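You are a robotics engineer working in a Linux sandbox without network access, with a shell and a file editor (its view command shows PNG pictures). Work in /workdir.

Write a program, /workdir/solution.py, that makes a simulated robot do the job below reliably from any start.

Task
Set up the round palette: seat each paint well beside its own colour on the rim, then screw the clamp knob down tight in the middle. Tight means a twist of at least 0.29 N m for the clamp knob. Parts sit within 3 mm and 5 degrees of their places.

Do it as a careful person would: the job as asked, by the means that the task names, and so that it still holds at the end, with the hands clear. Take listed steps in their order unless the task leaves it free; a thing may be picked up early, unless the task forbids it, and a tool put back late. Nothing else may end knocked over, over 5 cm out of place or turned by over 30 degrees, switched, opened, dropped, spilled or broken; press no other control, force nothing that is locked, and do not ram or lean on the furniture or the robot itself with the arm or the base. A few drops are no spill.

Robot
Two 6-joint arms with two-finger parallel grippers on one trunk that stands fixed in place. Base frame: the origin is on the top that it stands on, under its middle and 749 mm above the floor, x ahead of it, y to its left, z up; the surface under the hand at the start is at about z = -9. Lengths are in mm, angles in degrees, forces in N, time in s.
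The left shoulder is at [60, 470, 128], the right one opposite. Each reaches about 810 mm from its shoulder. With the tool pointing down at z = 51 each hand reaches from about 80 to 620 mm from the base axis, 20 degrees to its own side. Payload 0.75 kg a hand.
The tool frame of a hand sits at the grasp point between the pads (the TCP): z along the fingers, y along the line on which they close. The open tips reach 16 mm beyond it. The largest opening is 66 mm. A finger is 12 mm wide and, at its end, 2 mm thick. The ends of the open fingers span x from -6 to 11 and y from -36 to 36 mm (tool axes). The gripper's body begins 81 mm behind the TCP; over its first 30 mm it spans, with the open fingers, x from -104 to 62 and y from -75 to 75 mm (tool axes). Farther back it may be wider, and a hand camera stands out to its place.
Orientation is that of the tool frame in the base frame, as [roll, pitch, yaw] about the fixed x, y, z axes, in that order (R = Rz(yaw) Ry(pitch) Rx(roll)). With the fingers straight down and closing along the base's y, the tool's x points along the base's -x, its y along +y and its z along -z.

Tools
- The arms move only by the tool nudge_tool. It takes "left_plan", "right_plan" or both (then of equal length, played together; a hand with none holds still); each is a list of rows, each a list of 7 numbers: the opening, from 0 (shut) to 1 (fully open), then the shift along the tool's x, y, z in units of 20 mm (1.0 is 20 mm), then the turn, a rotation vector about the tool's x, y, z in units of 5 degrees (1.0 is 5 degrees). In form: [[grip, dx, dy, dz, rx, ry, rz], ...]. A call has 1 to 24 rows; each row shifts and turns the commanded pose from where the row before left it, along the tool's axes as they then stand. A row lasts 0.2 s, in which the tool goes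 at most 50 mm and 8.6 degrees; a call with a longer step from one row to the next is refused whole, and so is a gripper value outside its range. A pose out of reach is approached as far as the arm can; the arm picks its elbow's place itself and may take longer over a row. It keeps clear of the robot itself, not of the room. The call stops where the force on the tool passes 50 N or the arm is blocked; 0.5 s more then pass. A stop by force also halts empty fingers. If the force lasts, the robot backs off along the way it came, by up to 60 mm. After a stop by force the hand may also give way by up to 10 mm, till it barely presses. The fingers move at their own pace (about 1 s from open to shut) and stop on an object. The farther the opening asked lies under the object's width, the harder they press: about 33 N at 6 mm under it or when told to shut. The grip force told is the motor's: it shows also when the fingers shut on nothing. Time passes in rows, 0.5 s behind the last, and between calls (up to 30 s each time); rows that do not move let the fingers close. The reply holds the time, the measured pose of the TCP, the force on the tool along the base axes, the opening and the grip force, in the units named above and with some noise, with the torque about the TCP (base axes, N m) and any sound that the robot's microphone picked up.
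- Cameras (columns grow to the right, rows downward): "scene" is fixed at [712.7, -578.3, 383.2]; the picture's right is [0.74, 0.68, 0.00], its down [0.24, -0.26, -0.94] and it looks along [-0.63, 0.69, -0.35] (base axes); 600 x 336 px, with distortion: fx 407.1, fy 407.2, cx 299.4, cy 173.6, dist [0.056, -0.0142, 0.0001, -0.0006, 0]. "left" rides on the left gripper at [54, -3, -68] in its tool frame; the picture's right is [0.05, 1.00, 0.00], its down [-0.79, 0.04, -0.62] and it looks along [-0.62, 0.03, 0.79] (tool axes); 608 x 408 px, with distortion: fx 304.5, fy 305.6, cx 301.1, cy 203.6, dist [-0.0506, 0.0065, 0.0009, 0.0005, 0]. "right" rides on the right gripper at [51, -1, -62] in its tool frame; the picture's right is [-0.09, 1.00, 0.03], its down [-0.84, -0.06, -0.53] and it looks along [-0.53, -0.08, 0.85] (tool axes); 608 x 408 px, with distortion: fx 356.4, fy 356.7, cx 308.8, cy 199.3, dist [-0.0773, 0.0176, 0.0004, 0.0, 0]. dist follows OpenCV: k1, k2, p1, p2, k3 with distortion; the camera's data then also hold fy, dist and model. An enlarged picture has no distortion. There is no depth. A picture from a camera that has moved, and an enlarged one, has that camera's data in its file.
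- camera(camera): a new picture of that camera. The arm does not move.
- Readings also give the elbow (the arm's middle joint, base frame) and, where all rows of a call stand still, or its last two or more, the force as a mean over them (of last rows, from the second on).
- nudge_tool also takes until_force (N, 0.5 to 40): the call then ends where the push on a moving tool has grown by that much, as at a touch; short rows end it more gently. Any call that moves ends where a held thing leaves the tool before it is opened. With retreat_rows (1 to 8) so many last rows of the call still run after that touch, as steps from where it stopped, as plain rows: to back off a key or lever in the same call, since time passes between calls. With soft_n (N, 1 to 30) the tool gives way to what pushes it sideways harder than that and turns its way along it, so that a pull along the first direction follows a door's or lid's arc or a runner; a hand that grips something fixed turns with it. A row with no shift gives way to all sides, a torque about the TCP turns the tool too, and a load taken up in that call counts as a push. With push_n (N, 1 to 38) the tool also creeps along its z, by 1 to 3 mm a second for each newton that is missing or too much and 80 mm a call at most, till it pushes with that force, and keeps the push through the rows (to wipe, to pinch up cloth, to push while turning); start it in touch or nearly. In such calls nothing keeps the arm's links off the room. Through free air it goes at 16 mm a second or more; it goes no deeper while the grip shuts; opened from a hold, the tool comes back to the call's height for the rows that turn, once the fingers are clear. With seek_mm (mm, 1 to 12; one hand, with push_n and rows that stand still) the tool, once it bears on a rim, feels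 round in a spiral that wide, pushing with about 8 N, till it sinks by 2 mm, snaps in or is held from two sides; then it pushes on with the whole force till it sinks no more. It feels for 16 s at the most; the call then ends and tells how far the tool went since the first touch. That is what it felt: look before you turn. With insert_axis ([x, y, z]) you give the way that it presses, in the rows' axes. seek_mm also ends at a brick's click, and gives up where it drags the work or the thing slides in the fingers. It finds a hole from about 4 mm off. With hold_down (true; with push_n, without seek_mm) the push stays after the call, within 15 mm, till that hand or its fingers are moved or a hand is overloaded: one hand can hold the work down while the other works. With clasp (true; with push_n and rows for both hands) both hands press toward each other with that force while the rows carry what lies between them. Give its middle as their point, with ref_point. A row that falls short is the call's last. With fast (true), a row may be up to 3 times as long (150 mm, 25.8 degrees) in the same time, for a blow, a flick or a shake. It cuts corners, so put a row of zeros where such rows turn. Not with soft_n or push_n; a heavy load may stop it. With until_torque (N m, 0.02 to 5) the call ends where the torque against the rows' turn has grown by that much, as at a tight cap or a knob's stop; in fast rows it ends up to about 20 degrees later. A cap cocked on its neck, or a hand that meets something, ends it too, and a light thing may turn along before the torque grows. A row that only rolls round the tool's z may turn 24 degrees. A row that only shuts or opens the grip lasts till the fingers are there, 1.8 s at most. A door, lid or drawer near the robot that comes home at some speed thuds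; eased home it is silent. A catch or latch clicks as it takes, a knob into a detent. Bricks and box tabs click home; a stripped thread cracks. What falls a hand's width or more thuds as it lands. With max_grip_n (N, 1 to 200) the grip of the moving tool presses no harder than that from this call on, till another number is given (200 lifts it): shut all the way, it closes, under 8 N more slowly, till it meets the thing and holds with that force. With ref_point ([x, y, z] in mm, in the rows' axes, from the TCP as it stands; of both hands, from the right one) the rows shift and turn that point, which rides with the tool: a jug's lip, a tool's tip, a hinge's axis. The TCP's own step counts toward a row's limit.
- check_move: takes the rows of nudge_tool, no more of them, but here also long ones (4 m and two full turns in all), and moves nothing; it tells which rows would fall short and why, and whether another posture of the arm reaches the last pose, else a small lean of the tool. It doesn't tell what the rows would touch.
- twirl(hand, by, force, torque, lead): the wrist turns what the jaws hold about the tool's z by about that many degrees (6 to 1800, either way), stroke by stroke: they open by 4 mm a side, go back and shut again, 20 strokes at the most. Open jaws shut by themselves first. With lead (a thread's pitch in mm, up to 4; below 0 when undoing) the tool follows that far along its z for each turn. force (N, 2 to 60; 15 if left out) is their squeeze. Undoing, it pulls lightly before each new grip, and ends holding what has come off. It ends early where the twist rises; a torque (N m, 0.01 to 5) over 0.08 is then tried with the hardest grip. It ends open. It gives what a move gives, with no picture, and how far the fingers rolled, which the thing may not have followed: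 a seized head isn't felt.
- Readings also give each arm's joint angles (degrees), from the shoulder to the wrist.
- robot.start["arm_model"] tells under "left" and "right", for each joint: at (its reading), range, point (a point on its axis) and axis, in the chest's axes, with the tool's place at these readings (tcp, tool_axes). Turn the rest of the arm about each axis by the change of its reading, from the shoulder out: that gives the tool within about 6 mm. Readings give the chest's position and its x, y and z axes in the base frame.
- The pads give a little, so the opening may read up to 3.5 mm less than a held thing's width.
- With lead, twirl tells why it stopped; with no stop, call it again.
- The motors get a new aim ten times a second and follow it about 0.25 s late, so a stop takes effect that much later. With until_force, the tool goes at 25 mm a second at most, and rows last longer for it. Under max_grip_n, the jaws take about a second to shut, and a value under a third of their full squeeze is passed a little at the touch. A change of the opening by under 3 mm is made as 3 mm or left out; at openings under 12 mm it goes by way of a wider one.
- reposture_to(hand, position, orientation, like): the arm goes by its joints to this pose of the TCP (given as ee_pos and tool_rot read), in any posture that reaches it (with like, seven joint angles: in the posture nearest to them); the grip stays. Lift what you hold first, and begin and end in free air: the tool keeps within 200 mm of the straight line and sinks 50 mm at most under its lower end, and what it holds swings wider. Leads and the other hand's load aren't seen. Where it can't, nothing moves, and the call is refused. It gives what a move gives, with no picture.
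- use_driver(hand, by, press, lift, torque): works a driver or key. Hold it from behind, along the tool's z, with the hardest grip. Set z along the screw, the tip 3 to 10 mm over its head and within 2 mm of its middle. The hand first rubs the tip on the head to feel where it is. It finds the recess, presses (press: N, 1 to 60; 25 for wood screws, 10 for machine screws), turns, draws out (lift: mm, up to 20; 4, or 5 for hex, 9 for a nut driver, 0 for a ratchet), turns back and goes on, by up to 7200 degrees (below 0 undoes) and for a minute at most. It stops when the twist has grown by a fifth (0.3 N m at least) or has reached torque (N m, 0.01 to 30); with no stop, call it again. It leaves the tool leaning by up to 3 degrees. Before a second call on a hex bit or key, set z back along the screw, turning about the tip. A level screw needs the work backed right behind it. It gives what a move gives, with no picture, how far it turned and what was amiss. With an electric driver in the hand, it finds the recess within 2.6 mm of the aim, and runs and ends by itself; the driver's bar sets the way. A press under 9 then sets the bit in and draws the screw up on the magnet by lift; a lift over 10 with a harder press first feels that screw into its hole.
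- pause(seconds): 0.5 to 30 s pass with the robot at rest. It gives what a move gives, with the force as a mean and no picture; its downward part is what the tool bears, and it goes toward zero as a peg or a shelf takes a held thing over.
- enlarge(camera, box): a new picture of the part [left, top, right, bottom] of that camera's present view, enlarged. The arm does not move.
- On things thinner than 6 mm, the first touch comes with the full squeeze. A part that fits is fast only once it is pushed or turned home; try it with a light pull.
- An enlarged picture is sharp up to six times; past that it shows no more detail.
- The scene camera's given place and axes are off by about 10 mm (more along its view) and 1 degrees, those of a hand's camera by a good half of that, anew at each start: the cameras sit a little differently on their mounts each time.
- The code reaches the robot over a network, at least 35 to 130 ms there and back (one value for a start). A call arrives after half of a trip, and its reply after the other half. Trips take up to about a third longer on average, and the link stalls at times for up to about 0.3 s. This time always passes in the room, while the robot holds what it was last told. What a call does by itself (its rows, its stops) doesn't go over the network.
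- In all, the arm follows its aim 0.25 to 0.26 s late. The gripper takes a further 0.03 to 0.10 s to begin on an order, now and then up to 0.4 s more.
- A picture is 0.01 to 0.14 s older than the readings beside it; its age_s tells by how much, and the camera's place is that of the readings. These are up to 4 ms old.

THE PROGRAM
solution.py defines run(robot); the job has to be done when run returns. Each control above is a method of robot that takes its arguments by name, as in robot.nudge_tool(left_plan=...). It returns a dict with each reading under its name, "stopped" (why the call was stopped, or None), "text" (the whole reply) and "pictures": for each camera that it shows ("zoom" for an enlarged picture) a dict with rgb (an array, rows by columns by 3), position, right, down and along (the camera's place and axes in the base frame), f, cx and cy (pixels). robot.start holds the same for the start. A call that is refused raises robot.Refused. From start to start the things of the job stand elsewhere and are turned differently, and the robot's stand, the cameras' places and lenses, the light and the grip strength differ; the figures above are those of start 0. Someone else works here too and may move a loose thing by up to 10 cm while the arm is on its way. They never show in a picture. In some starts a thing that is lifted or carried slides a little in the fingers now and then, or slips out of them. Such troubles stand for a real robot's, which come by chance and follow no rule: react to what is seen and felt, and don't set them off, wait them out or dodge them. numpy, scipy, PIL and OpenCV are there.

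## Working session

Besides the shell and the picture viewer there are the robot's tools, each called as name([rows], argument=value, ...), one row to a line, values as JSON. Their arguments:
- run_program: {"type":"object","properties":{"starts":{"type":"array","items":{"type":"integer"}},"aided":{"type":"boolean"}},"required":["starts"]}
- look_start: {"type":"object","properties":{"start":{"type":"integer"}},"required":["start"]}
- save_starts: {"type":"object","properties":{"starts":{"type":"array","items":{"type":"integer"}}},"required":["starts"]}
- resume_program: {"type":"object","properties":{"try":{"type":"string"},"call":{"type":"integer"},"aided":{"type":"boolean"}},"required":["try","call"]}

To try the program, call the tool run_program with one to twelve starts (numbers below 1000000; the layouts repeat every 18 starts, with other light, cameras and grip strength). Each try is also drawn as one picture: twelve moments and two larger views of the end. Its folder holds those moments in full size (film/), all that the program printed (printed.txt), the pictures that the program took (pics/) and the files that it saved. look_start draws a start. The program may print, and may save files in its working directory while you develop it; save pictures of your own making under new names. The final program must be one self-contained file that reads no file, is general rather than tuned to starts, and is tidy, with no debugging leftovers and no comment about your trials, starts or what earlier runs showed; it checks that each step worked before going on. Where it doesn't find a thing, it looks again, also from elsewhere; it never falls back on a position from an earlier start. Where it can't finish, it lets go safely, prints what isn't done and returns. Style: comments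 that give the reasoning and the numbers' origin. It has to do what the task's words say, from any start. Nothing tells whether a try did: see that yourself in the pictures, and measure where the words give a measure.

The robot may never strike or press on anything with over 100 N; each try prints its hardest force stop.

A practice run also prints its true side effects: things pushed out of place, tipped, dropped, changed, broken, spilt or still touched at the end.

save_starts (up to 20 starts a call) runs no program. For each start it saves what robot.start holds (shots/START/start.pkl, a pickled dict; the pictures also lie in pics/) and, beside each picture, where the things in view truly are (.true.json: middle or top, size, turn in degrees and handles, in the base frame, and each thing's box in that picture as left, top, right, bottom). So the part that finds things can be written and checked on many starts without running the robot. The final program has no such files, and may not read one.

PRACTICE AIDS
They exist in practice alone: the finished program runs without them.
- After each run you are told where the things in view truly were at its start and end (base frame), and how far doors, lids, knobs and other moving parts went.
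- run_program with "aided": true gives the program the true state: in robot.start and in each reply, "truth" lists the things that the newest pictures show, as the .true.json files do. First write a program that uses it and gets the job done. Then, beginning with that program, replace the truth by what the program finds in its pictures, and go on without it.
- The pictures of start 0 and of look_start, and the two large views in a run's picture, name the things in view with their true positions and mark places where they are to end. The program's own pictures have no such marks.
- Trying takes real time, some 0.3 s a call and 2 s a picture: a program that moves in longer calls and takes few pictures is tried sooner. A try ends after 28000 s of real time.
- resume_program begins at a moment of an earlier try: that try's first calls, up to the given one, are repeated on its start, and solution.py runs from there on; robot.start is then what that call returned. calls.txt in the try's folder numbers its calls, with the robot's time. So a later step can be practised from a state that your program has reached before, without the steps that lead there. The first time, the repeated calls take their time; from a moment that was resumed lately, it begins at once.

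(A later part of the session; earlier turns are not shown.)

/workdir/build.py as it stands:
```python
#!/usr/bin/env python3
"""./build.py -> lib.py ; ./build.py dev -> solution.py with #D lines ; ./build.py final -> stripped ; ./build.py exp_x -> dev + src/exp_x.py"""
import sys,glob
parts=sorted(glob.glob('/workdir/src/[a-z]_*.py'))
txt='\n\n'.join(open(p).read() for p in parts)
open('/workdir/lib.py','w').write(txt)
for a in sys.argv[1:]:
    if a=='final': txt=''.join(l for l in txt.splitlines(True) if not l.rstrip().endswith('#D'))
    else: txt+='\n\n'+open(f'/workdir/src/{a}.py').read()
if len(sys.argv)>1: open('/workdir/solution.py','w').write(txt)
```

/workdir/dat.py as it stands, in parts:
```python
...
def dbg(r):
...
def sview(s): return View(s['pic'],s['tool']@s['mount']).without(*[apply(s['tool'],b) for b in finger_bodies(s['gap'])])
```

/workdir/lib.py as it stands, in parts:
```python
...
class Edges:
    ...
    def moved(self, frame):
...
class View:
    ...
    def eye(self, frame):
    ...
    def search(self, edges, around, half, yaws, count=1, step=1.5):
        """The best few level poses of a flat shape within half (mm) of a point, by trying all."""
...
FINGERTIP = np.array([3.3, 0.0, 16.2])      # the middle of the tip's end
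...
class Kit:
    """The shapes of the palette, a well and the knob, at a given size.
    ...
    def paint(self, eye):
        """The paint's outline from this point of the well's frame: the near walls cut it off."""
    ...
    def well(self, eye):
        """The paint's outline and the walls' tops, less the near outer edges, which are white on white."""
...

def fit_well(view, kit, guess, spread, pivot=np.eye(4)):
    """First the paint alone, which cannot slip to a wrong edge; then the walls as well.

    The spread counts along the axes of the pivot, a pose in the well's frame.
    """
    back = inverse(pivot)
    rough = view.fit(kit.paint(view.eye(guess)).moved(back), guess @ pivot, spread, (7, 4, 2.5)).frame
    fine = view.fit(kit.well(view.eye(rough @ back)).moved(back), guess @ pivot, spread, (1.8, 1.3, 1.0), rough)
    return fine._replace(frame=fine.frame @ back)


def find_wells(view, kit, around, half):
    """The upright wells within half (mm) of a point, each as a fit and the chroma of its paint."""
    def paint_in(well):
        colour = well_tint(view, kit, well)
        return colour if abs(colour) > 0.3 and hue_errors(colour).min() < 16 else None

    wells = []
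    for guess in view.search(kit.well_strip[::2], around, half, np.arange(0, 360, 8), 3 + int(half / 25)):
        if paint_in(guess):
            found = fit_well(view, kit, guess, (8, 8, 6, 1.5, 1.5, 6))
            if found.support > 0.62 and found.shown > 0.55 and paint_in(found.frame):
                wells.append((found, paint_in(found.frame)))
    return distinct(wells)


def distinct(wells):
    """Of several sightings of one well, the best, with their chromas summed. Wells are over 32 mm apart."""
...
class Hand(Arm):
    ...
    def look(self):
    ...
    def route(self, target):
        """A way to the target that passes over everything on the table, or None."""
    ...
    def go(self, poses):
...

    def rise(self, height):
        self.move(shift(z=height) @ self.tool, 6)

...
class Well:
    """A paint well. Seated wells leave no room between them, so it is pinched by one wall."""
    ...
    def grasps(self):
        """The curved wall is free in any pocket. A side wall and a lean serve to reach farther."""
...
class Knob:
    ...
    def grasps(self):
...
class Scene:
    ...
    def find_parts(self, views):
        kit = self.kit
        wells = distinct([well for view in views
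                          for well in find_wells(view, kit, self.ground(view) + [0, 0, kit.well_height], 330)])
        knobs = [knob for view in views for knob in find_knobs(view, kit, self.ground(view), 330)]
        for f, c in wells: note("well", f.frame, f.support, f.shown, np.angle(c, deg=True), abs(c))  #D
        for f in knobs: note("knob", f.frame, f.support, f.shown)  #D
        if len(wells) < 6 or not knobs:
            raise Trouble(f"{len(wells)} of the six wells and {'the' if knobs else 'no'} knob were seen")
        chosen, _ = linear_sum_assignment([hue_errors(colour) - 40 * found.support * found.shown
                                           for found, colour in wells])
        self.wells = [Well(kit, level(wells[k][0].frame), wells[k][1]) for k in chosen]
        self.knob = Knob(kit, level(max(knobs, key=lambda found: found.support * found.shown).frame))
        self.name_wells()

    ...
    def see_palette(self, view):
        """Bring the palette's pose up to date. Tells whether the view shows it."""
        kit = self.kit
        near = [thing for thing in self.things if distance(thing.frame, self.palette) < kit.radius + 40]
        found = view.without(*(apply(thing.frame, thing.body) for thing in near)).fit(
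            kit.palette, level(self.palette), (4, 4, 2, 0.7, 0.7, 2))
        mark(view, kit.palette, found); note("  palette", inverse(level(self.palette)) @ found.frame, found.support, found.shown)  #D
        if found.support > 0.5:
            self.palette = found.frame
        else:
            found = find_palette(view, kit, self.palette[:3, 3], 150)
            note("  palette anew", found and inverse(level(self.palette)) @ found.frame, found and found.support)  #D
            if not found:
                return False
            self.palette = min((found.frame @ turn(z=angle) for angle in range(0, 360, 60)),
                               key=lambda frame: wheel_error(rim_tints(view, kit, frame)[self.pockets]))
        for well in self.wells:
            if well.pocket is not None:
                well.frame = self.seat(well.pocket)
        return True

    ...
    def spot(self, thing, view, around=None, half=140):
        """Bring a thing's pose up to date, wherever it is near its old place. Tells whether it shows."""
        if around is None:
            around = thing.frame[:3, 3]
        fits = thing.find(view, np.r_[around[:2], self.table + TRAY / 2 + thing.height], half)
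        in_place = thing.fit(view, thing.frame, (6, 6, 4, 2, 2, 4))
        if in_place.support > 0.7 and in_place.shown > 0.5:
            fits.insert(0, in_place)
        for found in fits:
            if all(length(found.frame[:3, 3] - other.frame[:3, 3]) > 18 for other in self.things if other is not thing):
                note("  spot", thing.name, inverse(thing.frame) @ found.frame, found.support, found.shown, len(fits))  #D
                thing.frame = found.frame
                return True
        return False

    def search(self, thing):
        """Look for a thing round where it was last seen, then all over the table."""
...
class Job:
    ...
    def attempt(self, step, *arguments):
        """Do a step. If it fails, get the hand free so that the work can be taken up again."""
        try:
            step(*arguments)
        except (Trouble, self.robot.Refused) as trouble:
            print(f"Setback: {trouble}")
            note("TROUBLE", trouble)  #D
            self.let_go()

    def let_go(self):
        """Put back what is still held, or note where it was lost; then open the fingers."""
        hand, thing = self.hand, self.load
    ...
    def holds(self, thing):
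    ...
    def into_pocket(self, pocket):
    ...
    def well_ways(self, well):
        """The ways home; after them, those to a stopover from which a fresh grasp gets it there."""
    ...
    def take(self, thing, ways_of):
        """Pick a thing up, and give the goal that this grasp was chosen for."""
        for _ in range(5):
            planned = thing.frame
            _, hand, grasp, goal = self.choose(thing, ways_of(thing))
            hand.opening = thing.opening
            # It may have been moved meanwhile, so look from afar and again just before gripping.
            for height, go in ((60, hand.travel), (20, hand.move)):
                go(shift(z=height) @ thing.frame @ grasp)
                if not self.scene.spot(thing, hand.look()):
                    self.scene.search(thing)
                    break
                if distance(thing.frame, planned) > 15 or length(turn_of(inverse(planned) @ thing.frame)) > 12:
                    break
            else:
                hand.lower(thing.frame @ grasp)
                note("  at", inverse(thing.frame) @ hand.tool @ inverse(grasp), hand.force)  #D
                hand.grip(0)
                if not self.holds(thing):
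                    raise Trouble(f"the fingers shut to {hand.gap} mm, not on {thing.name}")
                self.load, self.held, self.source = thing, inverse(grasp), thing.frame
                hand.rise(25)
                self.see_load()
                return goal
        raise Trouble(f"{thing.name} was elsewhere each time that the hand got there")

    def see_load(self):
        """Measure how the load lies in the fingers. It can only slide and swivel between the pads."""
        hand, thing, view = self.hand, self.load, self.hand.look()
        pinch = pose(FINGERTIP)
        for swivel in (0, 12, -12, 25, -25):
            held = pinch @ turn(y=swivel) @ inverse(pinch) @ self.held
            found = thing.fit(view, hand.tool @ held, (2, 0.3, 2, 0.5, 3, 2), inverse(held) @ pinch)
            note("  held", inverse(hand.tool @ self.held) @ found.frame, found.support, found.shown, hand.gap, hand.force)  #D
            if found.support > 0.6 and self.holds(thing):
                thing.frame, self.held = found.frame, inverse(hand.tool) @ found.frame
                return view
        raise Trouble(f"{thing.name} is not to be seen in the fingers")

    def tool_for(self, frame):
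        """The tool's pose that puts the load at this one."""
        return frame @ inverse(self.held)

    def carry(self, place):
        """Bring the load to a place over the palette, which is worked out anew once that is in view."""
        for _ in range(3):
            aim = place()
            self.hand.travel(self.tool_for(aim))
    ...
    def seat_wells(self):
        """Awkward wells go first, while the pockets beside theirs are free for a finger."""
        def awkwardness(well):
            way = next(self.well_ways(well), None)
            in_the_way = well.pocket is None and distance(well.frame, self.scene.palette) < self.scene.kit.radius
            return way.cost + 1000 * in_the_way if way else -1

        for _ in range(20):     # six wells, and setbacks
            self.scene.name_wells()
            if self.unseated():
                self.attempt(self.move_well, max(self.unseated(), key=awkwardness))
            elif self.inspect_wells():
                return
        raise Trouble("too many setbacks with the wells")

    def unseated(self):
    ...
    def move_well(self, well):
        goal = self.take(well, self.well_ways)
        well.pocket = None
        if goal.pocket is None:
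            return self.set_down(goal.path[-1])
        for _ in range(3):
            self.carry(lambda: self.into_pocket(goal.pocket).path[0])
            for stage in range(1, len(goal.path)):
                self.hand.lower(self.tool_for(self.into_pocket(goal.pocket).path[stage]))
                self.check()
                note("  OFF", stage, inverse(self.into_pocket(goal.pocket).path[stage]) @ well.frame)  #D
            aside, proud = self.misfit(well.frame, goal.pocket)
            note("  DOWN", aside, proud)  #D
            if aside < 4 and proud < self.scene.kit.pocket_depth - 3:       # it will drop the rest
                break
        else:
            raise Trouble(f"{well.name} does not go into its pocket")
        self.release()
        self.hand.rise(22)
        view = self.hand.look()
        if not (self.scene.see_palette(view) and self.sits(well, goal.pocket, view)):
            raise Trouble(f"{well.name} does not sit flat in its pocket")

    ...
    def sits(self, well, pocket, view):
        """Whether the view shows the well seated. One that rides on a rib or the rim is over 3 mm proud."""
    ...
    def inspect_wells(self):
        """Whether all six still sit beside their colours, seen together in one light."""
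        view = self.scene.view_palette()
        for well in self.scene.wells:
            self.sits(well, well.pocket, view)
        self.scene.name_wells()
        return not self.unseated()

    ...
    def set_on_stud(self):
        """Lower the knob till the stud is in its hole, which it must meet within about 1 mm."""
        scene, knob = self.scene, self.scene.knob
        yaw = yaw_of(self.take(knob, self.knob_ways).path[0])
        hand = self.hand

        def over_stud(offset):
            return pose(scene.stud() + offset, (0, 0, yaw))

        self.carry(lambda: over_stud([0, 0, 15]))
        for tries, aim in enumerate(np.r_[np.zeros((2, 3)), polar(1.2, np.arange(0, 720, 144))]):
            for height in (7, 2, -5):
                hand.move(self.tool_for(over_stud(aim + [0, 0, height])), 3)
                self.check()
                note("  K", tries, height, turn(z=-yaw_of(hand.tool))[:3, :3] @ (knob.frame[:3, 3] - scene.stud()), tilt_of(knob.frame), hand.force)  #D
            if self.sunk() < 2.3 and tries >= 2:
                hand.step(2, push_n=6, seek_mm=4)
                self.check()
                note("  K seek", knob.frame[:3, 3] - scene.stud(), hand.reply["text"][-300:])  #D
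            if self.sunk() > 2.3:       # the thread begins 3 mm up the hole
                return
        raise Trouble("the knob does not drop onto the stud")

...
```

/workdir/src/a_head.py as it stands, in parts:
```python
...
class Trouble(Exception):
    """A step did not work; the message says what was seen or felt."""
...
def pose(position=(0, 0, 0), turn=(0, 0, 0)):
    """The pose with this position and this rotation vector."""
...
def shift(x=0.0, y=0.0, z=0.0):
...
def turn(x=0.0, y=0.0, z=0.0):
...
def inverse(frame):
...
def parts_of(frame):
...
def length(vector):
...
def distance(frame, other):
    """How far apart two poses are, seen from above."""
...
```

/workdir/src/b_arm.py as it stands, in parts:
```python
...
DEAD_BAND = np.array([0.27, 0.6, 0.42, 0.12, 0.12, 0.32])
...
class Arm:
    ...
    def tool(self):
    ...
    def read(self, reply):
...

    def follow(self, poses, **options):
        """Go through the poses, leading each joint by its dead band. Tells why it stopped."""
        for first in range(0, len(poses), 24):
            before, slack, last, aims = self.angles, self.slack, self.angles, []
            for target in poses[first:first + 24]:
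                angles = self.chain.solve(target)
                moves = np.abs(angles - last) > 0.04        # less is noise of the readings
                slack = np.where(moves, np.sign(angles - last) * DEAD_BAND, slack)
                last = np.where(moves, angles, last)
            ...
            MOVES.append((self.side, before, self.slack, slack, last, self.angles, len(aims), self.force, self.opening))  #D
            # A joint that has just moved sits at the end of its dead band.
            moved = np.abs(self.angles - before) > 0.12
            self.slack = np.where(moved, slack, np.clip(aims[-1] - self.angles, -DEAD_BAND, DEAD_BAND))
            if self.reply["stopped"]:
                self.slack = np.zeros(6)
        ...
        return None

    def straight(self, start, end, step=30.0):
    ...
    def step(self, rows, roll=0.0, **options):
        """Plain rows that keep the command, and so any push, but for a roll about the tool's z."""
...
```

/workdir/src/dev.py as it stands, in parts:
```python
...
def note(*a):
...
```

run_program(starts=[17])

```text
start 17: the program ran to its end; ended at 781 s after 716 calls; force stops 3, the hardest at 57 N; side effects: none; picture: runs/020_start17/film.png
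truly, at the start (base frame, mm): round palette middle [274.0, 53.0, 22.0], turned -107.0 degrees; scarlet paint well middle [319.0, 345.0, 16.0], turned 175.0 degrees; gamboge paint well middle [275.0, 245.0, 16.0], turned 22.0 degrees; lemon yellow paint well middle [588.0, -69.0, 10.0], turned -112.0 degrees; phthalo blue paint well middle [437.0, 127.0, 10.0], turned 130.0 degrees; ultramarine paint well middle [279.0, -149.0, 16.0], turned -133.0 degrees; permanent rose paint well middle [365.0, -227.0, 16.0], turned 124.0 degrees; clamp knob middle [372.0, -334.0, 10.0], turned -82.0 degrees; well tray middle [336.0, 306.0, 6.0], turned -93.0 degrees; knob tray middle [342.0, -177.0, 6.0], turned -88.0 degrees
truly, at the end (base frame, mm): round palette middle [277.0, 51.0, 22.0], turned -97.0 degrees; scarlet paint well middle [319.0, 345.0, 16.0], turned 175.0 degrees; gamboge paint well middle [243.0, 74.0, 29.0], turned 66.0 degrees; lemon yellow paint well middle [315.0, 67.0, 25.0], turned -67.0 degrees; phthalo blue paint well middle [437.0, 127.0, 10.0], turned 130.0 degrees; ultramarine paint well middle [280.0, -148.0, 16.0], turned -133.0 degrees; permanent rose paint well middle [271.0, 9.0, 25.0], turned 173.0 degrees; clamp knob middle [372.0, -334.0, 10.0], turned -82.0 degrees; well tray middle [336.0, 306.0, 6.0], turned -93.0 degrees; sample pan tin middle [263.0, -663.0, 9.0], turned -13.0 degrees; knob tray middle [343.0, -177.0, 6.0], turned -88.0 degrees
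Setback: the right arm stopped: stopped in row 3 (right hand): the force on the tool passed its limit at 54 N (the readings are from after the stop); the commanded pose is now the measured one
Setback: the left arm stopped: stopped in row 4 (left hand): the force on the tool passed its limit at 53 N (the readings are from after the stop); the commanded pose is now the measured one
Setback: the palette is not under the hand
Setback: the palette is not under the hand
Setback: the palette is not under the hand
Setback: the palette is not under the hand
Setback: the palette is not under the hand
Setback: the palette is not under the hand
Setback: the palette is not under the hand
Setback: the palette is not under the hand
Setback: the palette is not under the hand
Setback: the palette is not under the hand
Setback: the palette is not under the hand
Setback: the palette is not under the hand
Setback: the palette is not under the hand
Setback: the palette is not under the hand
Setback: the palette is not under the hand
Setback: too many setbacks with the wells
Not done: the scarlet well is not seated; the phthalo blue well is not seated; the ultramarine well is not seated; the permanent rose well is not seated; the gamboge well is not seated; the lemon yellow well is not seated; the clamp knob is not tight
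```

```bash
cd /workdir; head -120 runs/020_start17/notes.txt | cut -c1-170
```

```text
[4] mount left [-1.4 -1.4  9.4  0.3 -0.2  0.2] [ 9.9 10.0  9.9  9.5  6.9]
[9] mount right [-2.1 -2.6  4.4 -0.3  0.1  0.1] [ 9.9 10.0 10.0 10.0  9.5]
[17] calibrated 8 [278.2  49.3  22.4   0.0   0.0  13.2] 180.60 0.41 [-1.4 -0.3  0.2  4.7 -1.5 -1.6] [-0.7 -0.1  0.3 -0.5  0.3 -3.8]
[17] well [322.9 340.7  27.1   0.8  -1.8 -95.2] 1.00 1.00 4.14 13.29
[17] well [ 440.1  122.6   19.9   -0.9   -0.7 -140.6] 1.00 1.00 -150.93 15.02
[17] well [ 282.8 -155.2   22.0    0.1   -0.5  -43.2] 1.00 1.00 -120.74 23.20
[17] well [ 366.9 -231.6   26.5    0.3   -0.7 -146.1] 1.00 1.00 -10.38 11.08
[17] well [279.5 241.1  26.4   1.8   0.2 111.7] 0.97 1.00 41.40 17.54
[17] well [588.5 -76.5  18.4  -0.7  -0.8 -24.1] 0.97 1.00 58.51 10.56
[17] knob [-26.6 -50.7   1.3  -0.2   0.3  -0.0] 0.56 1.00
[17] knob [-27.7 -51.7   0.4  -0.2   0.3  -0.0] 0.55 1.00
[17] knob [ 370.4 -339.6   -1.8    0.1   -0.0    0.0] 1.00 1.00
[17] knob [ 370.5 -339.5   -2.0    0.1   -0.0    0.0] 1.00 1.00
[17] knob [ 370.4 -339.6   -1.7    0.1   -0.0    0.0] 1.00 1.00
[17] knob [ 370.5 -339.5   -2.0    0.1   -0.0   -0.0] 1.00 1.00
[17] knob [ 370.3 -339.6   -1.5    0.0    0.0    0.0] 1.00 1.00
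[17] knob [ 370.3 -339.6   -1.6    0.0    0.0    0.0] 1.00 1.00
[17] knob [ 370.4 -339.5   -1.9    0.1   -0.0    0.0] 1.00 1.00
[17] knob [ 371.8 -339.4   -1.7    0.0    0.0    0.0] 1.00 1.00
[17] knob [ 371.9 -339.4   -1.9    0.0    0.0    0.0] 1.00 1.00
[17] knob [ 371.9 -339.3   -2.0    0.0    0.0   -0.0] 1.00 1.00
[17] knob [ 371.7 -339.4   -1.5    0.0    0.0   -0.0] 1.00 1.00
[17] knob [ 371.8 -339.4   -1.7    0.0    0.0    0.0] 1.00 1.00
[17] knob [ 371.7 -339.4   -1.4    0.0    0.0    0.0] 1.00 1.00
[17] knob [ 371.7 -341.1   -2.2   -0.0   -0.1   -0.0] 1.00 1.00
[17] knob [ 371.7 -341.0   -2.2   -0.0   -0.1   -0.0] 1.00 1.00
[17] knob [ 371.7 -341.1   -2.2   -0.0   -0.1   -0.0] 1.00 1.00
[17] knob [ 371.7 -341.0   -2.3   -0.0   -0.1   -0.0] 1.00 1.00
[17] knob [ 371.8 -341.1   -2.1   -0.0   -0.1   -0.0] 1.00 1.00
[17] knob [ 371.8 -341.1   -2.1   -0.0   -0.1   -0.0] 1.00 1.00
[17] knob [ 371.8 -341.1   -2.0   -0.0   -0.1   -0.0] 1.00 1.00
[17] knob [ 374.1 -338.6   -0.7   -0.0    0.0    0.0] 1.00 1.00
[17] knob [ 374.1 -338.6   -0.9   -0.0    0.0    0.0] 1.00 1.00
[17] knob [ 374.1 -338.6   -0.7   -0.0    0.1    0.0] 1.00 1.00
[17] knob [ 374.1 -338.6   -0.9   -0.0    0.0    0.0] 1.00 1.00
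[17] knob [ 374.1 -338.5   -0.5   -0.0    0.0    0.0] 1.00 1.00
[17] knob [ 374.1 -338.6   -0.7   -0.0    0.0    0.0] 1.00 1.00
[17] knob [ 372.4 -337.8   -2.0    0.0   -0.1    0.0] 0.98 0.82
[17] knob [ 372.3 -337.8   -1.9    0.0   -0.1    0.0] 0.98 0.82
[17] knob [ 372.1 -337.6   -1.5    0.1   -0.1    0.0] 0.98 0.82
[17] == the lemon yellow well right 173.97 [-8.5 15.1 11.7] lean 32.00 pocket 0 spare 20.48 99.51
[18]   spot the lemon yellow well [ 2.0  1.3  1.8 -0.0 -0.2  1.5] 1.00 1.00 2
[19]   spot the lemon yellow well [-0.1 -0.2  0.3 -0.0  0.2 -0.0] 0.98 0.97 2
[19]   at [ 0.4 -0.9  1.6 -0.2  0.0  0.1] [-4.6 -5.2  0.6]
[20]   held [-1.1 -0.5 -2.2  0.1  0.5 -0.2] 0.94 0.60 1.90 [ 1.2  1.2 -5.1]
[21]   held [ 0.2  0.1 -0.2  0.3 -0.1  0.1] 0.96 0.60 1.90 [1.6 1.7 1.9]
[21]   palette [-0.5 -0.5  0.5 -0.2  0.3  0.1] 0.88 0.36
[22]   held [ 0.1  0.0  0.0  0.4 -0.2 -0.0] 0.93 0.60 1.90 [-1.8 -5.3  0.8]
[22]   palette [ 0.1  0.3 -0.0 -0.3  0.1 -0.2] 0.85 0.38
[22]   OFF 1 [ 0.4  0.4  1.3  1.0  0.1 -0.1]
[23]   held [ 0.0  0.0 -0.1  0.1 -0.0  0.1] 0.95 0.60 1.90 [-1.4 -9.6  0.6]
[23]   palette [-0.5  0.1 -0.1 -0.3 -0.1 -0.1] 0.83 0.35
[23]   OFF 2 [ 0.4  1.0 -0.8 -0.2  0.2  0.5]
[24]   held [ 0.0  0.0 -0.1  0.1  0.3 -0.0] 0.91 0.60 1.90 [ 4.4 13.3 -3.0]
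[24]   palette [-0.4  0.4 -0.1 -0.3 -0.1 -0.0] 0.79 0.32
[24]   OFF 3 [ 1.3 -0.1 -2.0  0.2  0.5  0.1]
[25]   held [-0.2 -0.0  0.3 -0.1 -0.1  0.3] 0.96 0.60 1.90 [ -4.1 -11.0   1.5]
[25]   palette [ 0.1 -0.7 -0.1 -0.3 -0.1 -0.2] 0.85 0.29
[25]   OFF 4 [ 0.2  0.7  1.3 -0.0  0.1  0.4]
[25]   DOWN 0.92 0.37
[26]   palette [ 0.6  0.0  0.0 -0.4  0.1  0.2] 0.91 0.30
[26]   SITS the lemon yellow well [-0.2  0.3  0.2  0.0  0.1  0.2] 0.99 0.52 0.29 57.40
[26] == the permanent rose well right 103.26 [22.1  3.3  9.6] lean 0.00 pocket 4 spare 224.01 91.31
[27]   spot the permanent rose well [ 1.4 -1.5  6.1  3.7  0.1  0.2] 0.71 0.88 2
[28]   spot the permanent rose well [ 0.5  0.5 -7.8 -2.9  0.1 -0.3] 0.94 0.83 1
[28]   at [ 0.9 -0.3 -0.4  0.2 -0.1  0.0] [1.4 1.6 2.1]
[29]   held [ 0.2  0.3  1.5  0.1  0.1 -0.3] 1.00 0.48 2.60 [-1.2  1.0 -5.2]
[30]   held [ 0.0 -3.1  7.4 -8.9  0.8 -0.8] 0.87 0.45 2.60 [-4.1 -8.2 -0.6]
[30]   palette [-1.0 -0.1 -0.4  0.2  0.1  0.0] 0.96 0.19
[31]   held [ 0.1  0.1 -0.5 -0.8  0.3 -0.2] 0.80 0.45 2.60 [2.3 3.4 0.8]
[31]   palette [-0.2  0.2  0.3  0.4  0.1  0.2] 0.91 0.14
[31]   OFF 1 [ 0.7  0.7 -0.3 -0.7  0.0 -0.4]
[32]   held [ 0.3  0.0  1.3  1.7  0.8 -0.6] 0.78 0.45 2.90 [ -5.1 -10.1   6.1]
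[32]   palette [0.4 0.3 0.1 0.3 0.1 0.0] 0.88 0.14
[32]   OFF 2 [-0.7 -2.1  6.4  1.5  1.3 -0.8]
[33]   held [ 1.0 -1.7  5.8  0.9  1.9 -1.3] 0.78 0.49 4.30 [-3.8 -8.9  7.7]
[33]   palette [ 0.1 -0.4  0.2  0.2 -0.2  0.0] 0.87 0.14
[33]   OFF 3 [ 0.2 -4.3  6.2  0.8  1.7 -0.8]
[34]   held [-0.6 -0.6 -0.3 -3.3 -0.8  0.8] 0.75 0.47 3.40 [-8.5 -8.7 33.6]
[34]   palette [-0.3 -0.4 -0.8  0.2  0.2 -0.1] 0.90 0.17
[34]   OFF 4 [-5.4 -3.4 13.5 -2.9  1.4  1.0]
[34]   DOWN 6.70 13.61
[35]   held [ 1.8  2.9  1.3  0.4  2.3 -0.4] 0.78 0.44 5.00 [ 0.5  6.6 25.9]
[35]   palette [-0.1  0.2  0.1 -0.2 -0.3  0.3] 0.97 0.09
[36]   held [-0.3 -1.7  3.1  1.1  0.3  0.5] 0.70 0.44 4.80 [-1.1 -9.8 18.8]
[36]   palette [ 0.1  0.2  0.0 -0.0 -0.5  0.2] 0.89 0.12
[36]   OFF 1 [ 1.5 10.4  0.3  1.3 -0.3 -1.3]
[37]   held [ 0.4 -0.9  0.7  1.8  1.0 -1.4] 0.73 0.44 5.50 [-1.4 -4.8 29.9]
[37]   palette [ 0.1  0.2 -0.0 -0.1 -0.2 -0.3] 0.88 0.11
[37]   OFF 2 [-0.8 -6.5  6.1  1.8  2.0 -0.7]
[38]   held [ 0.3 -0.0 -0.1 -0.7  0.9 -1.3] 0.74 0.44 6.00 [-10.0 -19.5  37.6]
[38]   palette [-0.1 -0.1 -0.2 -0.2 -0.2  0.1] 0.82 0.13
[38]   OFF 3 [ 0.1 -3.2  5.7 -0.9  1.1 -0.9]
[38] TROUBLE the right arm stopped: stopped in row 3 (right hand): the force on the tool passed its limit at 54 N (the readings are from after the stop); the commanded po
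[38] == the permanent rose well left 101.01 [22.1  3.3  9.6] lean 0.00 pocket 3 spare 68.58 126.63
[59]   spot the permanent rose well [207.3 178.9 -29.3   0.1  -0.7 -31.5] 0.92 1.00 1
[59] == the permanent rose well right 103.14 [22.1  3.3  9.6] lean 0.00 pocket 4 spare 218.99 93.46
[60]   spot the permanent rose well [ 0.0  0.2  1.2  0.9 -0.5 -0.3] 0.99 0.91 2
[61]   spot the permanent rose well [-0.1  0.0 -0.4  0.2  0.2  0.0] 0.88 0.79 2
[61]   at [ 0.5 -0.6 -0.9  0.1  0.1  0.1] [1.0 0.9 2.5]
[62]   held [ 0.2  0.4  1.5 -0.3  0.1 -0.0] 1.00 0.48 2.60 [-0.2  0.5 -4.8]
[63]   held [ 0.0 -1.6  3.7 -5.0  0.4 -0.4] 0.82 0.47 2.60 [-1.1 -3.9  1.4]
[63]   palette [ 0.3 -0.1  0.5  0.2  0.1 -0.4] 0.96 0.19
[64]   held [ 0.0  0.2 -0.4  0.1  0.1 -0.1] 0.81 0.47 2.60 [ 6.9 12.9 -2.0]
[64]   palette [-0.2 -0.1  0.2  0.2 -0.0 -0.1] 0.86 0.17
[64]   OFF 1 [ 1.0  1.5 -0.3 -0.1 -0.1 -0.1]
[65]   held [-0.0  0.5 -0.9  1.0  0.0  0.2] 0.81 0.47 2.60 [ 0.0 -1.1  2.0]
[65]   palette [ 0.0  0.2 -0.1  0.2 -0.2 -0.1] 0.86 0.15
[65]   OFF 2 [-1.1 -0.3 -0.0  0.8  0.2  0.6]
[66]   held [ 0.0 -1.5  2.9 -3.5  0.5 -0.6] 0.75 0.45 2.60 [ -5.2 -12.9  -0.3]
[66]   palette [ 0.1 -0.0  0.2  0.1 -0.1  0.3] 0.94 0.13
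[66]   OFF 3 [ 0.7 -3.4  1.8 -3.4  0.1 -0.9]
[67]   held [ 0.0 -0.5  1.7 -6.2  0.4 -1.1] 0.82 0.44 2.60 [-6.9 -6.0 15.3]
[67]   palette [-0.1  0.1 -0.3  0.1  0.1 -0.0] 0.90 0.15
[67]   OFF 4 [-0.8 -4.2  6.8 -6.2  1.2 -1.0]
[67]   DOWN 4.65 8.63
[68]   held [-0.0 -0.2 -0.4 -0.5 -0.1  0.7] 0.78 0.46 2.60 [0.0 0.6 1.8]
[68]   palette [-0.0 -0.6  0.0  0.2 -0.2  0.7] 0.92 0.12
[69]   held [-0.0  0.9 -1.0  1.2 -0.1  0.2] 0.82 0.45 2.60 [ 3.6 11.0 -0.5]
[69]   palette [-0.1  0.6  0.1  0.1  0.1 -0.0] 0.90 0.13
```

```bash
cd /workdir && ./show.py 020_start17 3 608 27 29 30 32 62 63
```

```text
(no output)
```

View /tmp/m.png

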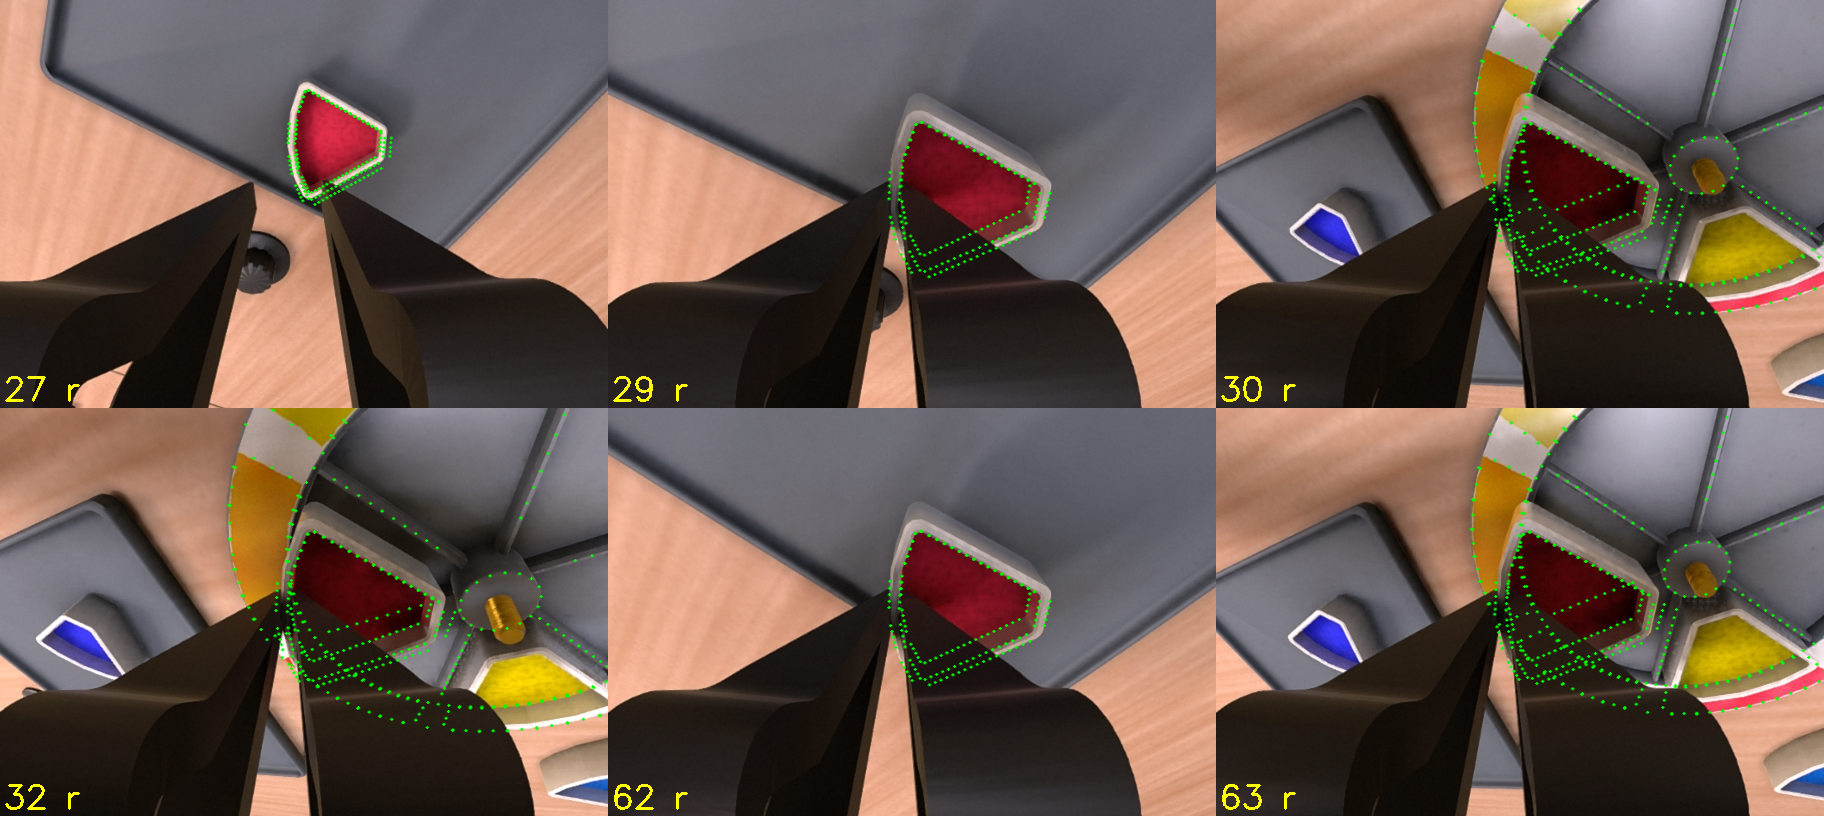

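```bash
cd /workdir && grep -n -E "==|TROUBLE|SITS|DOWN|anew" runs/020_start17/notes.txt | cut -c1-150 | head -30; cat > test3.py <<'E'
from dat import *
import re,sys
d=dbg('020_start17');kit=Kit(180.6/190)
seqs=[];cur=None
for l in d['txt'].splitlines():
    if '==' in l: g=np.array(re.search(r'\[([^\]]*)\] lean',l).group(1).split(),float)
    if '  at ' in l: cur=[];seqs.append((g,cur))
    if '  held ' in l:
        i=int(l[1:l.index(']')])
        if i not in cur: cur.append(i)
W=Well(kit,np.eye(4),1)
pinch=pose(FINGERTIP);bot=shift(z=-kit.well_height)
np.set_printoptions(precision=1,floatmode='fixed')
for g,cur in seqs[:6]:
    G=min(W.grasps(),key=lambda x:length(x.tool[:3,3]-g)).tool
    print('--',cur[0],g)
    for i in cur[:3]:
        s=d['shots'][i];v=sview(s);out=[]
        for sp in ((2,.3,2,.5,3,2),(.4,.1,.4,.1,.4,.5),(1,.1,1,.1,.1,.5)):
            f=fit_well(v,kit,s['tool']@inverse(G),sp,G@pinch)
            out.append('%s %.2f'%(parts_of(inverse(s['tool']@inverse(G)@bot)@f.frame@bot),f.support))
        print(i,*out)
E
python3 test3.py
```

```text
41:[17] == the lemon yellow well right 173.97 [-8.5 15.1 11.7] lean 32.00 pocket 0 spare 20.48 99.51
60:[25]   DOWN 0.92 0.37
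62:[26]   SITS the lemon yellow well [-0.2  0.3  0.2  0.0  0.1  0.2] 0.99 0.52 0.29 57.40
63:[26] == the permanent rose well right 103.26 [22.1  3.3  9.6] lean 0.00 pocket 4 spare 224.01 91.31
82:[34]   DOWN 6.70 13.61
94:[38] TROUBLE the right arm stopped: stopped in row 3 (right hand): the force on the tool passed its limit at 54 N (the readings are from after the 
95:[38] == the permanent rose well left 101.01 [22.1  3.3  9.6] lean 0.00 pocket 3 spare 68.58 126.63
97:[59] == the permanent rose well right 103.14 [22.1  3.3  9.6] lean 0.00 pocket 4 spare 218.99 93.46
116:[67]   DOWN 4.65 8.63
131:[72]   DOWN 4.49 5.77
146:[77]   DOWN 0.72 -0.52
148:[78]   SITS the permanent rose well [ 0.2  0.1 -0.2  0.6 -0.3  0.0] 0.93 0.27 0.16 -5.36
149:[78] == the gamboge well left 101.71 [22.1  3.3  9.6] lean 0.00 pocket 3 spare 291.38 117.39
168:[86]   DOWN 0.84 -0.03
170:[87]   SITS the gamboge well [-0.4 -0.3 -0.6  1.0  0.3 -0.2] 0.97 0.60 -0.14 40.20
171:[87] == the permanent rose well left 102.44 [22.1  3.3  9.6] lean 0.00 pocket 2 spare 62.13 169.04
190:[95]   DOWN 5.61 10.23
202:[99] TROUBLE the left arm stopped: stopped in row 4 (left hand): the force on the tool passed its limit at 53 N (the readings are from after the s
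203:[99] == the permanent rose well left 102.18 [22.1  3.3  9.6] lean 0.00 pocket 4 spare 63.05 51.49
210:[103]   palette anew None None
211:[103] TROUBLE the palette is not under the hand
212:[103] == the permanent rose well right 102.60 [22.1  3.3  9.6] lean 0.00 pocket 4 spare 94.90 99.55
219:[107]   palette anew None None
220:[107] TROUBLE the palette is not under the hand
221:[107] == the permanent rose well right 102.60 [22.1  3.3  9.6] lean 0.00 pocket 4 spare 97.11 99.55
228:[111]   palette anew None None
229:[111] TROUBLE the palette is not under the hand
230:[111] == the permanent rose well left 102.25 [22.1  3.3  9.6] lean 0.00 pocket 4 spare 60.65 51.49
237:[115]   palette anew None None
238:[115] TROUBLE the palette is not under the hand
-- 20 [-8.5 15.1 11.7]
20 [-1.2 -0.5 -2.2  0.1  0.5 -0.2] 0.95 [-1.1 -0.4 -2.1  0.4  0.2 -0.6] 0.90 [-0.9 -0.4 -2.4  0.2  0.2 -0.4] 0.95
21 [-0.9 -0.3 -2.5  0.4  0.4 -0.2] 0.98 [-1.1 -0.4 -2.2  0.4  0.2 -0.6] 0.90 [-0.8 -0.3 -2.5  0.2  0.2 -0.4] 0.93
22 [-1.4 -0.6 -2.2  0.0  0.6 -0.2] 0.86 [-1.1 -0.4 -2.1  0.5  0.1 -0.7] 0.85 [-0.9 -0.4 -2.4  0.3  0.2 -0.4] 0.85
-- 29 [22.1  3.3  9.6]
29 [ 0.2  0.3  1.5  0.1  0.1 -0.3] 1.00 [ 0.1  0.5  1.1  0.1  0.1 -0.2] 0.99 [ 0.1  0.4  1.4  0.0  0.0 -0.2] 0.99
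30 [-0.2 -5.9  8.8 -8.7  1.0 -1.0] 0.83 [ 0.1  0.6  1.0 -0.0  0.1 -0.0] 0.96 [ 0.1  0.5  1.2 -0.0  0.0 -0.0] 0.96
31 [-0.0 -2.1  4.1 -3.8  0.5 -0.4] 0.78 [ 0.1  0.5  1.0 -0.0  0.1 -0.0] 0.97 [ 0.1  0.5  1.2 -0.0  0.0  0.0] 0.97
-- 62 [22.1  3.3  9.6]
62 [ 0.2  0.3  1.6 -0.3  0.1 -0.0] 1.00 [ 0.1  0.6  1.1 -0.1  0.1  0.1] 0.99 [ 0.1  0.6  1.3 -0.0  0.0  0.1] 0.99
63 [ 0.0 -2.6  4.8 -4.6  0.5 -0.4] 0.85 [ 0.1  0.6  1.0 -0.1  0.1  0.2] 0.97 [ 0.1  0.6  1.2 -0.0  0.0  0.3] 0.97
64 [ 0.1 -1.2  3.1 -2.7  0.3 -0.1] 0.81 [ 0.1  0.6  1.0 -0.1  0.1  0.1] 0.99 [ 0.1  0.6  1.1 -0.0  0.0  0.2] 0.99
-- 81 [22.1  3.3  9.6]
81 [ 0.2 -1.8  2.2 -2.5  0.3 -1.7] 0.91 [-0.0  0.1 -0.0  0.2  0.0 -1.2] 1.00 [ 0.0 -0.1  0.1  0.0  0.0 -1.3] 0.99
82 [ 0.1 -0.1  0.2  0.1  0.0 -1.5] 1.00 [-0.0 -0.0  0.1  0.2  0.0 -1.1] 1.00 [-0.0 -0.1  0.2  0.0  0.0 -1.2] 1.00
83 [ 0.1 -0.1  0.2  0.2  0.0 -1.5] 1.00 [-0.0 -0.0  0.0  0.2  0.0 -1.0] 1.00 [-0.0 -0.2  0.1  0.0  0.0 -1.1] 1.00
-- 90 [22.1  3.3  9.6]
90 [ 0.1  0.0  1.6  0.6  0.0 -1.1] 0.97 [-0.1  0.1  1.0  0.4  0.1 -0.8] 0.96 [ 0.0 -0.1  1.4  0.0  0.0 -0.9] 0.97
91 [ 0.0  0.2  1.3  0.6  0.2 -1.3] 0.99 [-0.1  0.2  0.9  0.4  0.1 -1.0] 0.96 [ 0.0 -0.0  1.3  0.0  0.0 -1.0] 0.94
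92 [ 0.0  0.1  1.3  0.5  0.2 -1.3] 0.99 [-0.1  0.2  1.0  0.4  0.1 -1.0] 0.96 [ 0.0 -0.0  1.3  0.0  0.0 -1.0] 0.94
-- 102 [22.1  3.3  9.6]
102 [0.1 0.7 0.4 0.6 0.1 1.0] 0.99 [0.1 0.5 0.4 0.0 0.0 0.8] 0.99 [0.1 0.5 0.4 0.0 0.0 0.8] 0.99
103 [0.1 0.7 0.4 0.6 0.1 1.0] 0.99 [0.1 0.6 0.4 0.0 0.0 0.8] 0.97 [0.1 0.6 0.4 0.0 0.0 0.9] 0.97
```

```bash
cd /workdir && cat > ed.py <<'E'
def sub(f,*pairs):
    p='/workdir/src/'+f+'.py';s=open(p).read()
    for a,b in zip(pairs[::2],pairs[1::2]):
        if isinstance(a,tuple):
            i=s.index(a[0]);j=s.index(a[1],i+1) if a[1] else len(s);s=s[:i]+b+s[j:]
        else:
            assert s.count(a)==1,(f,a,s.count(a));s=s.replace(a,b)
    open(p,'w').write(s)
E
python3 - <<'E'
from ed import sub
sub('b_arm','''    def follow(self, poses, **options):
        """Go through the poses, leading each joint by its dead band. Tells why it stopped."""
''','''    def follow(self, poses, touch=False, **options):
        """Go through the poses, leading each joint by its dead band. Tells why it stopped.

        Rows count from the measured pose, which makes up for the arm's sag. Where the move may end
        in a touch, what it falls short is a push instead, and the next move takes that back.
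        """
''',('            # A joint that has just moved','            if self.reply["stopped"]'),
'''            self.slack = aims[-1] - self.angles
            if not touch:       # a joint that has just moved sits at the end of its dead band
                self.slack = np.where(np.abs(self.angles - before) > 0.12, slack, self.slack.clip(-DEAD_BAND, DEAD_BAND))
''')
sub('f_hand',('    def go(','    def rise'),'''    def go(self, poses, touch=False):
        stopped = self.follow(poses, touch) if poses else "there is no clear way"
        if stopped:
            raise Trouble(f"the {self.side} arm did not get there: {stopped}")

    def travel(self, target):
        self.go(self.route(target))

    def move(self, target, step=10.0, touch=False):
        self.go(self.straight(self.tool, target, step), touch)

    def lower(self, target):
        """Come down to a pose. No joint reverses on the last 4 mm, which is then good to about 1 mm."""
        self.move(shift(z=4) @ target, 5)
        self.move(target, 3, touch=True)

''')
sub('e_find',('def fit_well','def find_wells'),'''def fit_well(view, kit, guess, spread, pivot=np.eye(4)):
    """First the paint alone, which cannot slip to a wrong edge; then the walls as well.

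    The spread counts along the axes of the pivot, a pose in the well's frame. The paint tells a
    tilt poorly, so the first pass is tried with the tilt held before it is left free.
    """
    back, fits = inverse(pivot), []
    for freedom in (0.05, 1):
        rough = view.fit(kit.paint(view.eye(guess)).moved(back), guess @ pivot,
                         np.multiply(spread, [1, 1, 1, freedom, freedom, 1]), (7, 4, 2.5)).frame
        fine = view.fit(kit.well(view.eye(rough @ back)).moved(back), guess @ pivot, spread, (1.8, 1.3, 1.0), rough)
        fits.append(fine._replace(frame=fine.frame @ back))
        if fine.support > 0.93:
            break
    return max(fits, key=lambda found: found.support)


''')
sub('h_scene','''        if in_place.support > 0.7 and in_place.shown > 0.5:
''','''        rivals = [found.support for found in fits if distance(found.frame, in_place.frame) < 20]
        if in_place.support > max(rivals, default=0.7) and in_place.shown > 0.5:
''','''        for f in knobs: note("knob", f.frame, f.support, f.shown)  #D
''','''        for f, _ in distinct([(f, 0) for f in knobs]): note("knob", f.frame, f.support, f.shown)  #D
''')
sub('i_job',('    def see_load','    def tool_for'),'''    def see_load(self):
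        """Measure how the load lies in the fingers: it may have slid, or swivelled between the pads."""
        hand, thing, view = self.hand, self.load, self.hand.look()
        pinch = pose(FINGERTIP)

        def fit(swivel, spread):
            held = pinch @ turn(y=swivel) @ inverse(pinch) @ self.held
            return thing.fit(view, hand.tool @ held, spread, inverse(held) @ pinch)

        found = fit(0, (1, 0.2, 1, 0.15, 0.15, 0.5))
        if found.support < 0.88:    # the fingers hide half of it, so a swivel counts only if it fits clearly better
            freer = [fit(swivel, (2, 0.3, 2, 1, 1, 2)) for swivel in (0, 7, -7, 15, -15, 25, -25)]
            note("  freer", found.support, np.array([f.support for f in freer]) * 10)  #D
            found = max([found._replace(support=found.support + 0.06)] + freer, key=lambda other: other.support)
        note("  held", inverse(hand.tool @ self.held) @ found.frame, found.support, found.shown, hand.gap, hand.force)  #D
        if found.support < 0.6 or not self.holds(thing):
            raise Trouble(f"{thing.name} is not to be seen in the fingers")
        thing.frame, self.held = found.frame, inverse(hand.tool) @ found.frame
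        return view

''',
'''                self.load, self.held, self.source = thing, inverse(grasp), thing.frame
''','''                # The fingers centre the thing between them; otherwise it lies as it was met.
                met = inverse(hand.tool) @ thing.frame @ grasp
                self.load, self.source = thing, thing.frame
                self.held = pose(met[:3, 3] * [1, 0, 1]) @ inverse(grasp)
''',
('        def awkwardness','        for _ in range(20)'),'''        def awkwardness(well):
            way = next(self.well_ways(well), None)
            if not way or any(other.pocket == well.home for other in self.scene.wells):
                return -1 if way and well.pocket is not None else -2
            in_the_way = distance(well.frame, self.scene.palette) < self.scene.kit.radius
            return way.cost + 1000 * in_the_way

''',
'''                self.attempt(self.move_well, max(self.unseated(), key=awkwardness))
''','''                if not self.attempt(self.move_well, max(self.unseated(), key=awkwardness)):
                    self.inspect_wells()
''',
'''        """Do a step. If it fails, get the hand free so that the work can be taken up again."""
        try:
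            step(*arguments)
''','''        """Tells whether a step worked. If not, the hand gets free so that the work can go on."""
        try:
            step(*arguments)
            return True
''','''            self.let_go()

    def let_go''','''            self.let_go()
            return False

    def let_go''',
'''            self.sits(well, well.pocket, view)
''','''            if well.pocket is not None:
                self.sits(well, well.pocket, view)
''',
'''                self.hand.lower(self.tool_for(self.into_pocket(goal.pocket).path[stage]))
''','''                self.hand.move(self.tool_for(self.into_pocket(goal.pocket).path[stage]), 3, touch=stage > 1)
''',
'''over_stud(aim + [0, 0, height])), 3)''','''over_stud(aim + [0, 0, height])), 3, touch=height < 0)''')
E
./build.py dev && python3 -c "import lib" && echo ok
```

```text
ok
```

run_program(starts=[17,2])

```text
start 17: the program ran to its end; ended at 492 s after 480 calls; force stops 0; side effects: none; picture: runs/021_start17/film.png
truly, at the start (base frame, mm): round palette middle [274.0, 53.0, 22.0], turned -107.0 degrees; scarlet paint well middle [319.0, 345.0, 16.0], turned 175.0 degrees; gamboge paint well middle [275.0, 245.0, 16.0], turned 22.0 degrees; lemon yellow paint well middle [588.0, -69.0, 10.0], turned -112.0 degrees; phthalo blue paint well middle [437.0, 127.0, 10.0], turned 130.0 degrees; ultramarine paint well middle [279.0, -149.0, 16.0], turned -133.0 degrees; permanent rose paint well middle [365.0, -227.0, 16.0], turned 124.0 degrees; clamp knob middle [372.0, -334.0, 10.0], turned -82.0 degrees; well tray middle [336.0, 306.0, 6.0], turned -93.0 degrees; knob tray middle [342.0, -177.0, 6.0], turned -88.0 degrees
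truly, at the end (base frame, mm): round palette middle [274.0, 53.0, 22.0], turned -106.0 degrees; scarlet paint well middle [302.0, 23.0, 25.0], turned -136.0 degrees; gamboge paint well middle [262.0, 13.0, 25.0], turned 164.0 degrees; lemon yellow paint well middle [233.0, 42.0, 25.0], turned 104.0 degrees; phthalo blue paint well middle [245.0, 83.0, 25.0], turned 44.0 degrees; ultramarine paint well middle [285.0, 93.0, 25.0], turned -17.0 degrees; permanent rose paint well middle [315.0, 63.0, 25.0], turned -76.0 degrees; clamp knob middle [372.0, -334.0, 10.0], turned -82.0 degrees; well tray middle [336.0, 306.0, 6.0], turned -93.0 degrees; sample pan tin middle [263.0, -663.0, 9.0], turned -13.0 degrees; knob tray middle [342.0, -177.0, 6.0], turned -88.0 degrees
Setback: the lemon yellow well does not sit flat in its pocket
Setback: the lemon yellow well does not sit flat in its pocket
Setback: the fingers shut to 0.0 mm, not on the lemon yellow well
Setback: too many setbacks with the wells
Not done: the clamp knob is not tight

start 2: the program ran to its end; ended at 414 s after 389 calls; force stops 0; side effects: none; picture: runs/021_start2/film.png
truly, at the start (base frame, mm): round palette middle [274.0, 63.0, 14.0], turned -84.0 degrees; scarlet paint well middle [257.0, 247.0, 7.0], turned 158.0 degrees; gamboge paint well middle [204.0, -105.0, 7.0], turned -102.0 degrees; lemon yellow paint well middle [335.0, 350.0, 7.0], turned 23.0 degrees; phthalo blue paint well middle [457.0, 136.0, 1.0], turned 38.0 degrees; ultramarine paint well middle [286.0, -231.0, 7.0], turned -3.0 degrees; permanent rose paint well middle [323.0, -121.0, 7.0], turned -120.0 degrees; clamp knob middle [87.0, -287.0, 2.0], turned 21.0 degrees; knob tray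 middle [264.0, -175.0, -2.0], turned -95.0 degrees; well tray middle [321.0, 303.0, -2.0], turned -100.0 degrees
truly, at the end (base frame, mm): round palette middle [274.0, 63.0, 14.0], turned -84.0 degrees; scarlet paint well middle [311.0, 47.0, 16.0], turned -114.0 degrees; gamboge paint well middle [279.0, 22.0, 16.0], turned -174.0 degrees; lemon yellow paint well middle [241.0, 39.0, 16.0], turned 126.0 degrees; phthalo blue paint well middle [237.0, 80.0, 16.0], turned 66.0 degrees; ultramarine paint well middle [270.0, 104.0, 16.0], turned 6.0 degrees; permanent rose paint well middle [307.0, 87.0, 16.0], turned -54.0 degrees; clamp knob middle [254.0, 32.0, 37.0], turned -108.0 degrees; well tray middle [321.0, 303.0, -2.0], turned -100.0 degrees; knob tray middle [264.0, -175.0, -2.0], turned -95.0 degrees
Setback: the right arm did not get there: there is no clear way
Setback: the right arm did not get there: there is no clear way
Setback: the right arm did not get there: there is no clear way
Setback: the right arm did not get there: there is no clear way
Setback: the right arm did not get there: there is no clear way
Setback: the knob is not to be seen on the stud
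Setback: too many setbacks with the knob
Not done: the clamp knob is not tight
```

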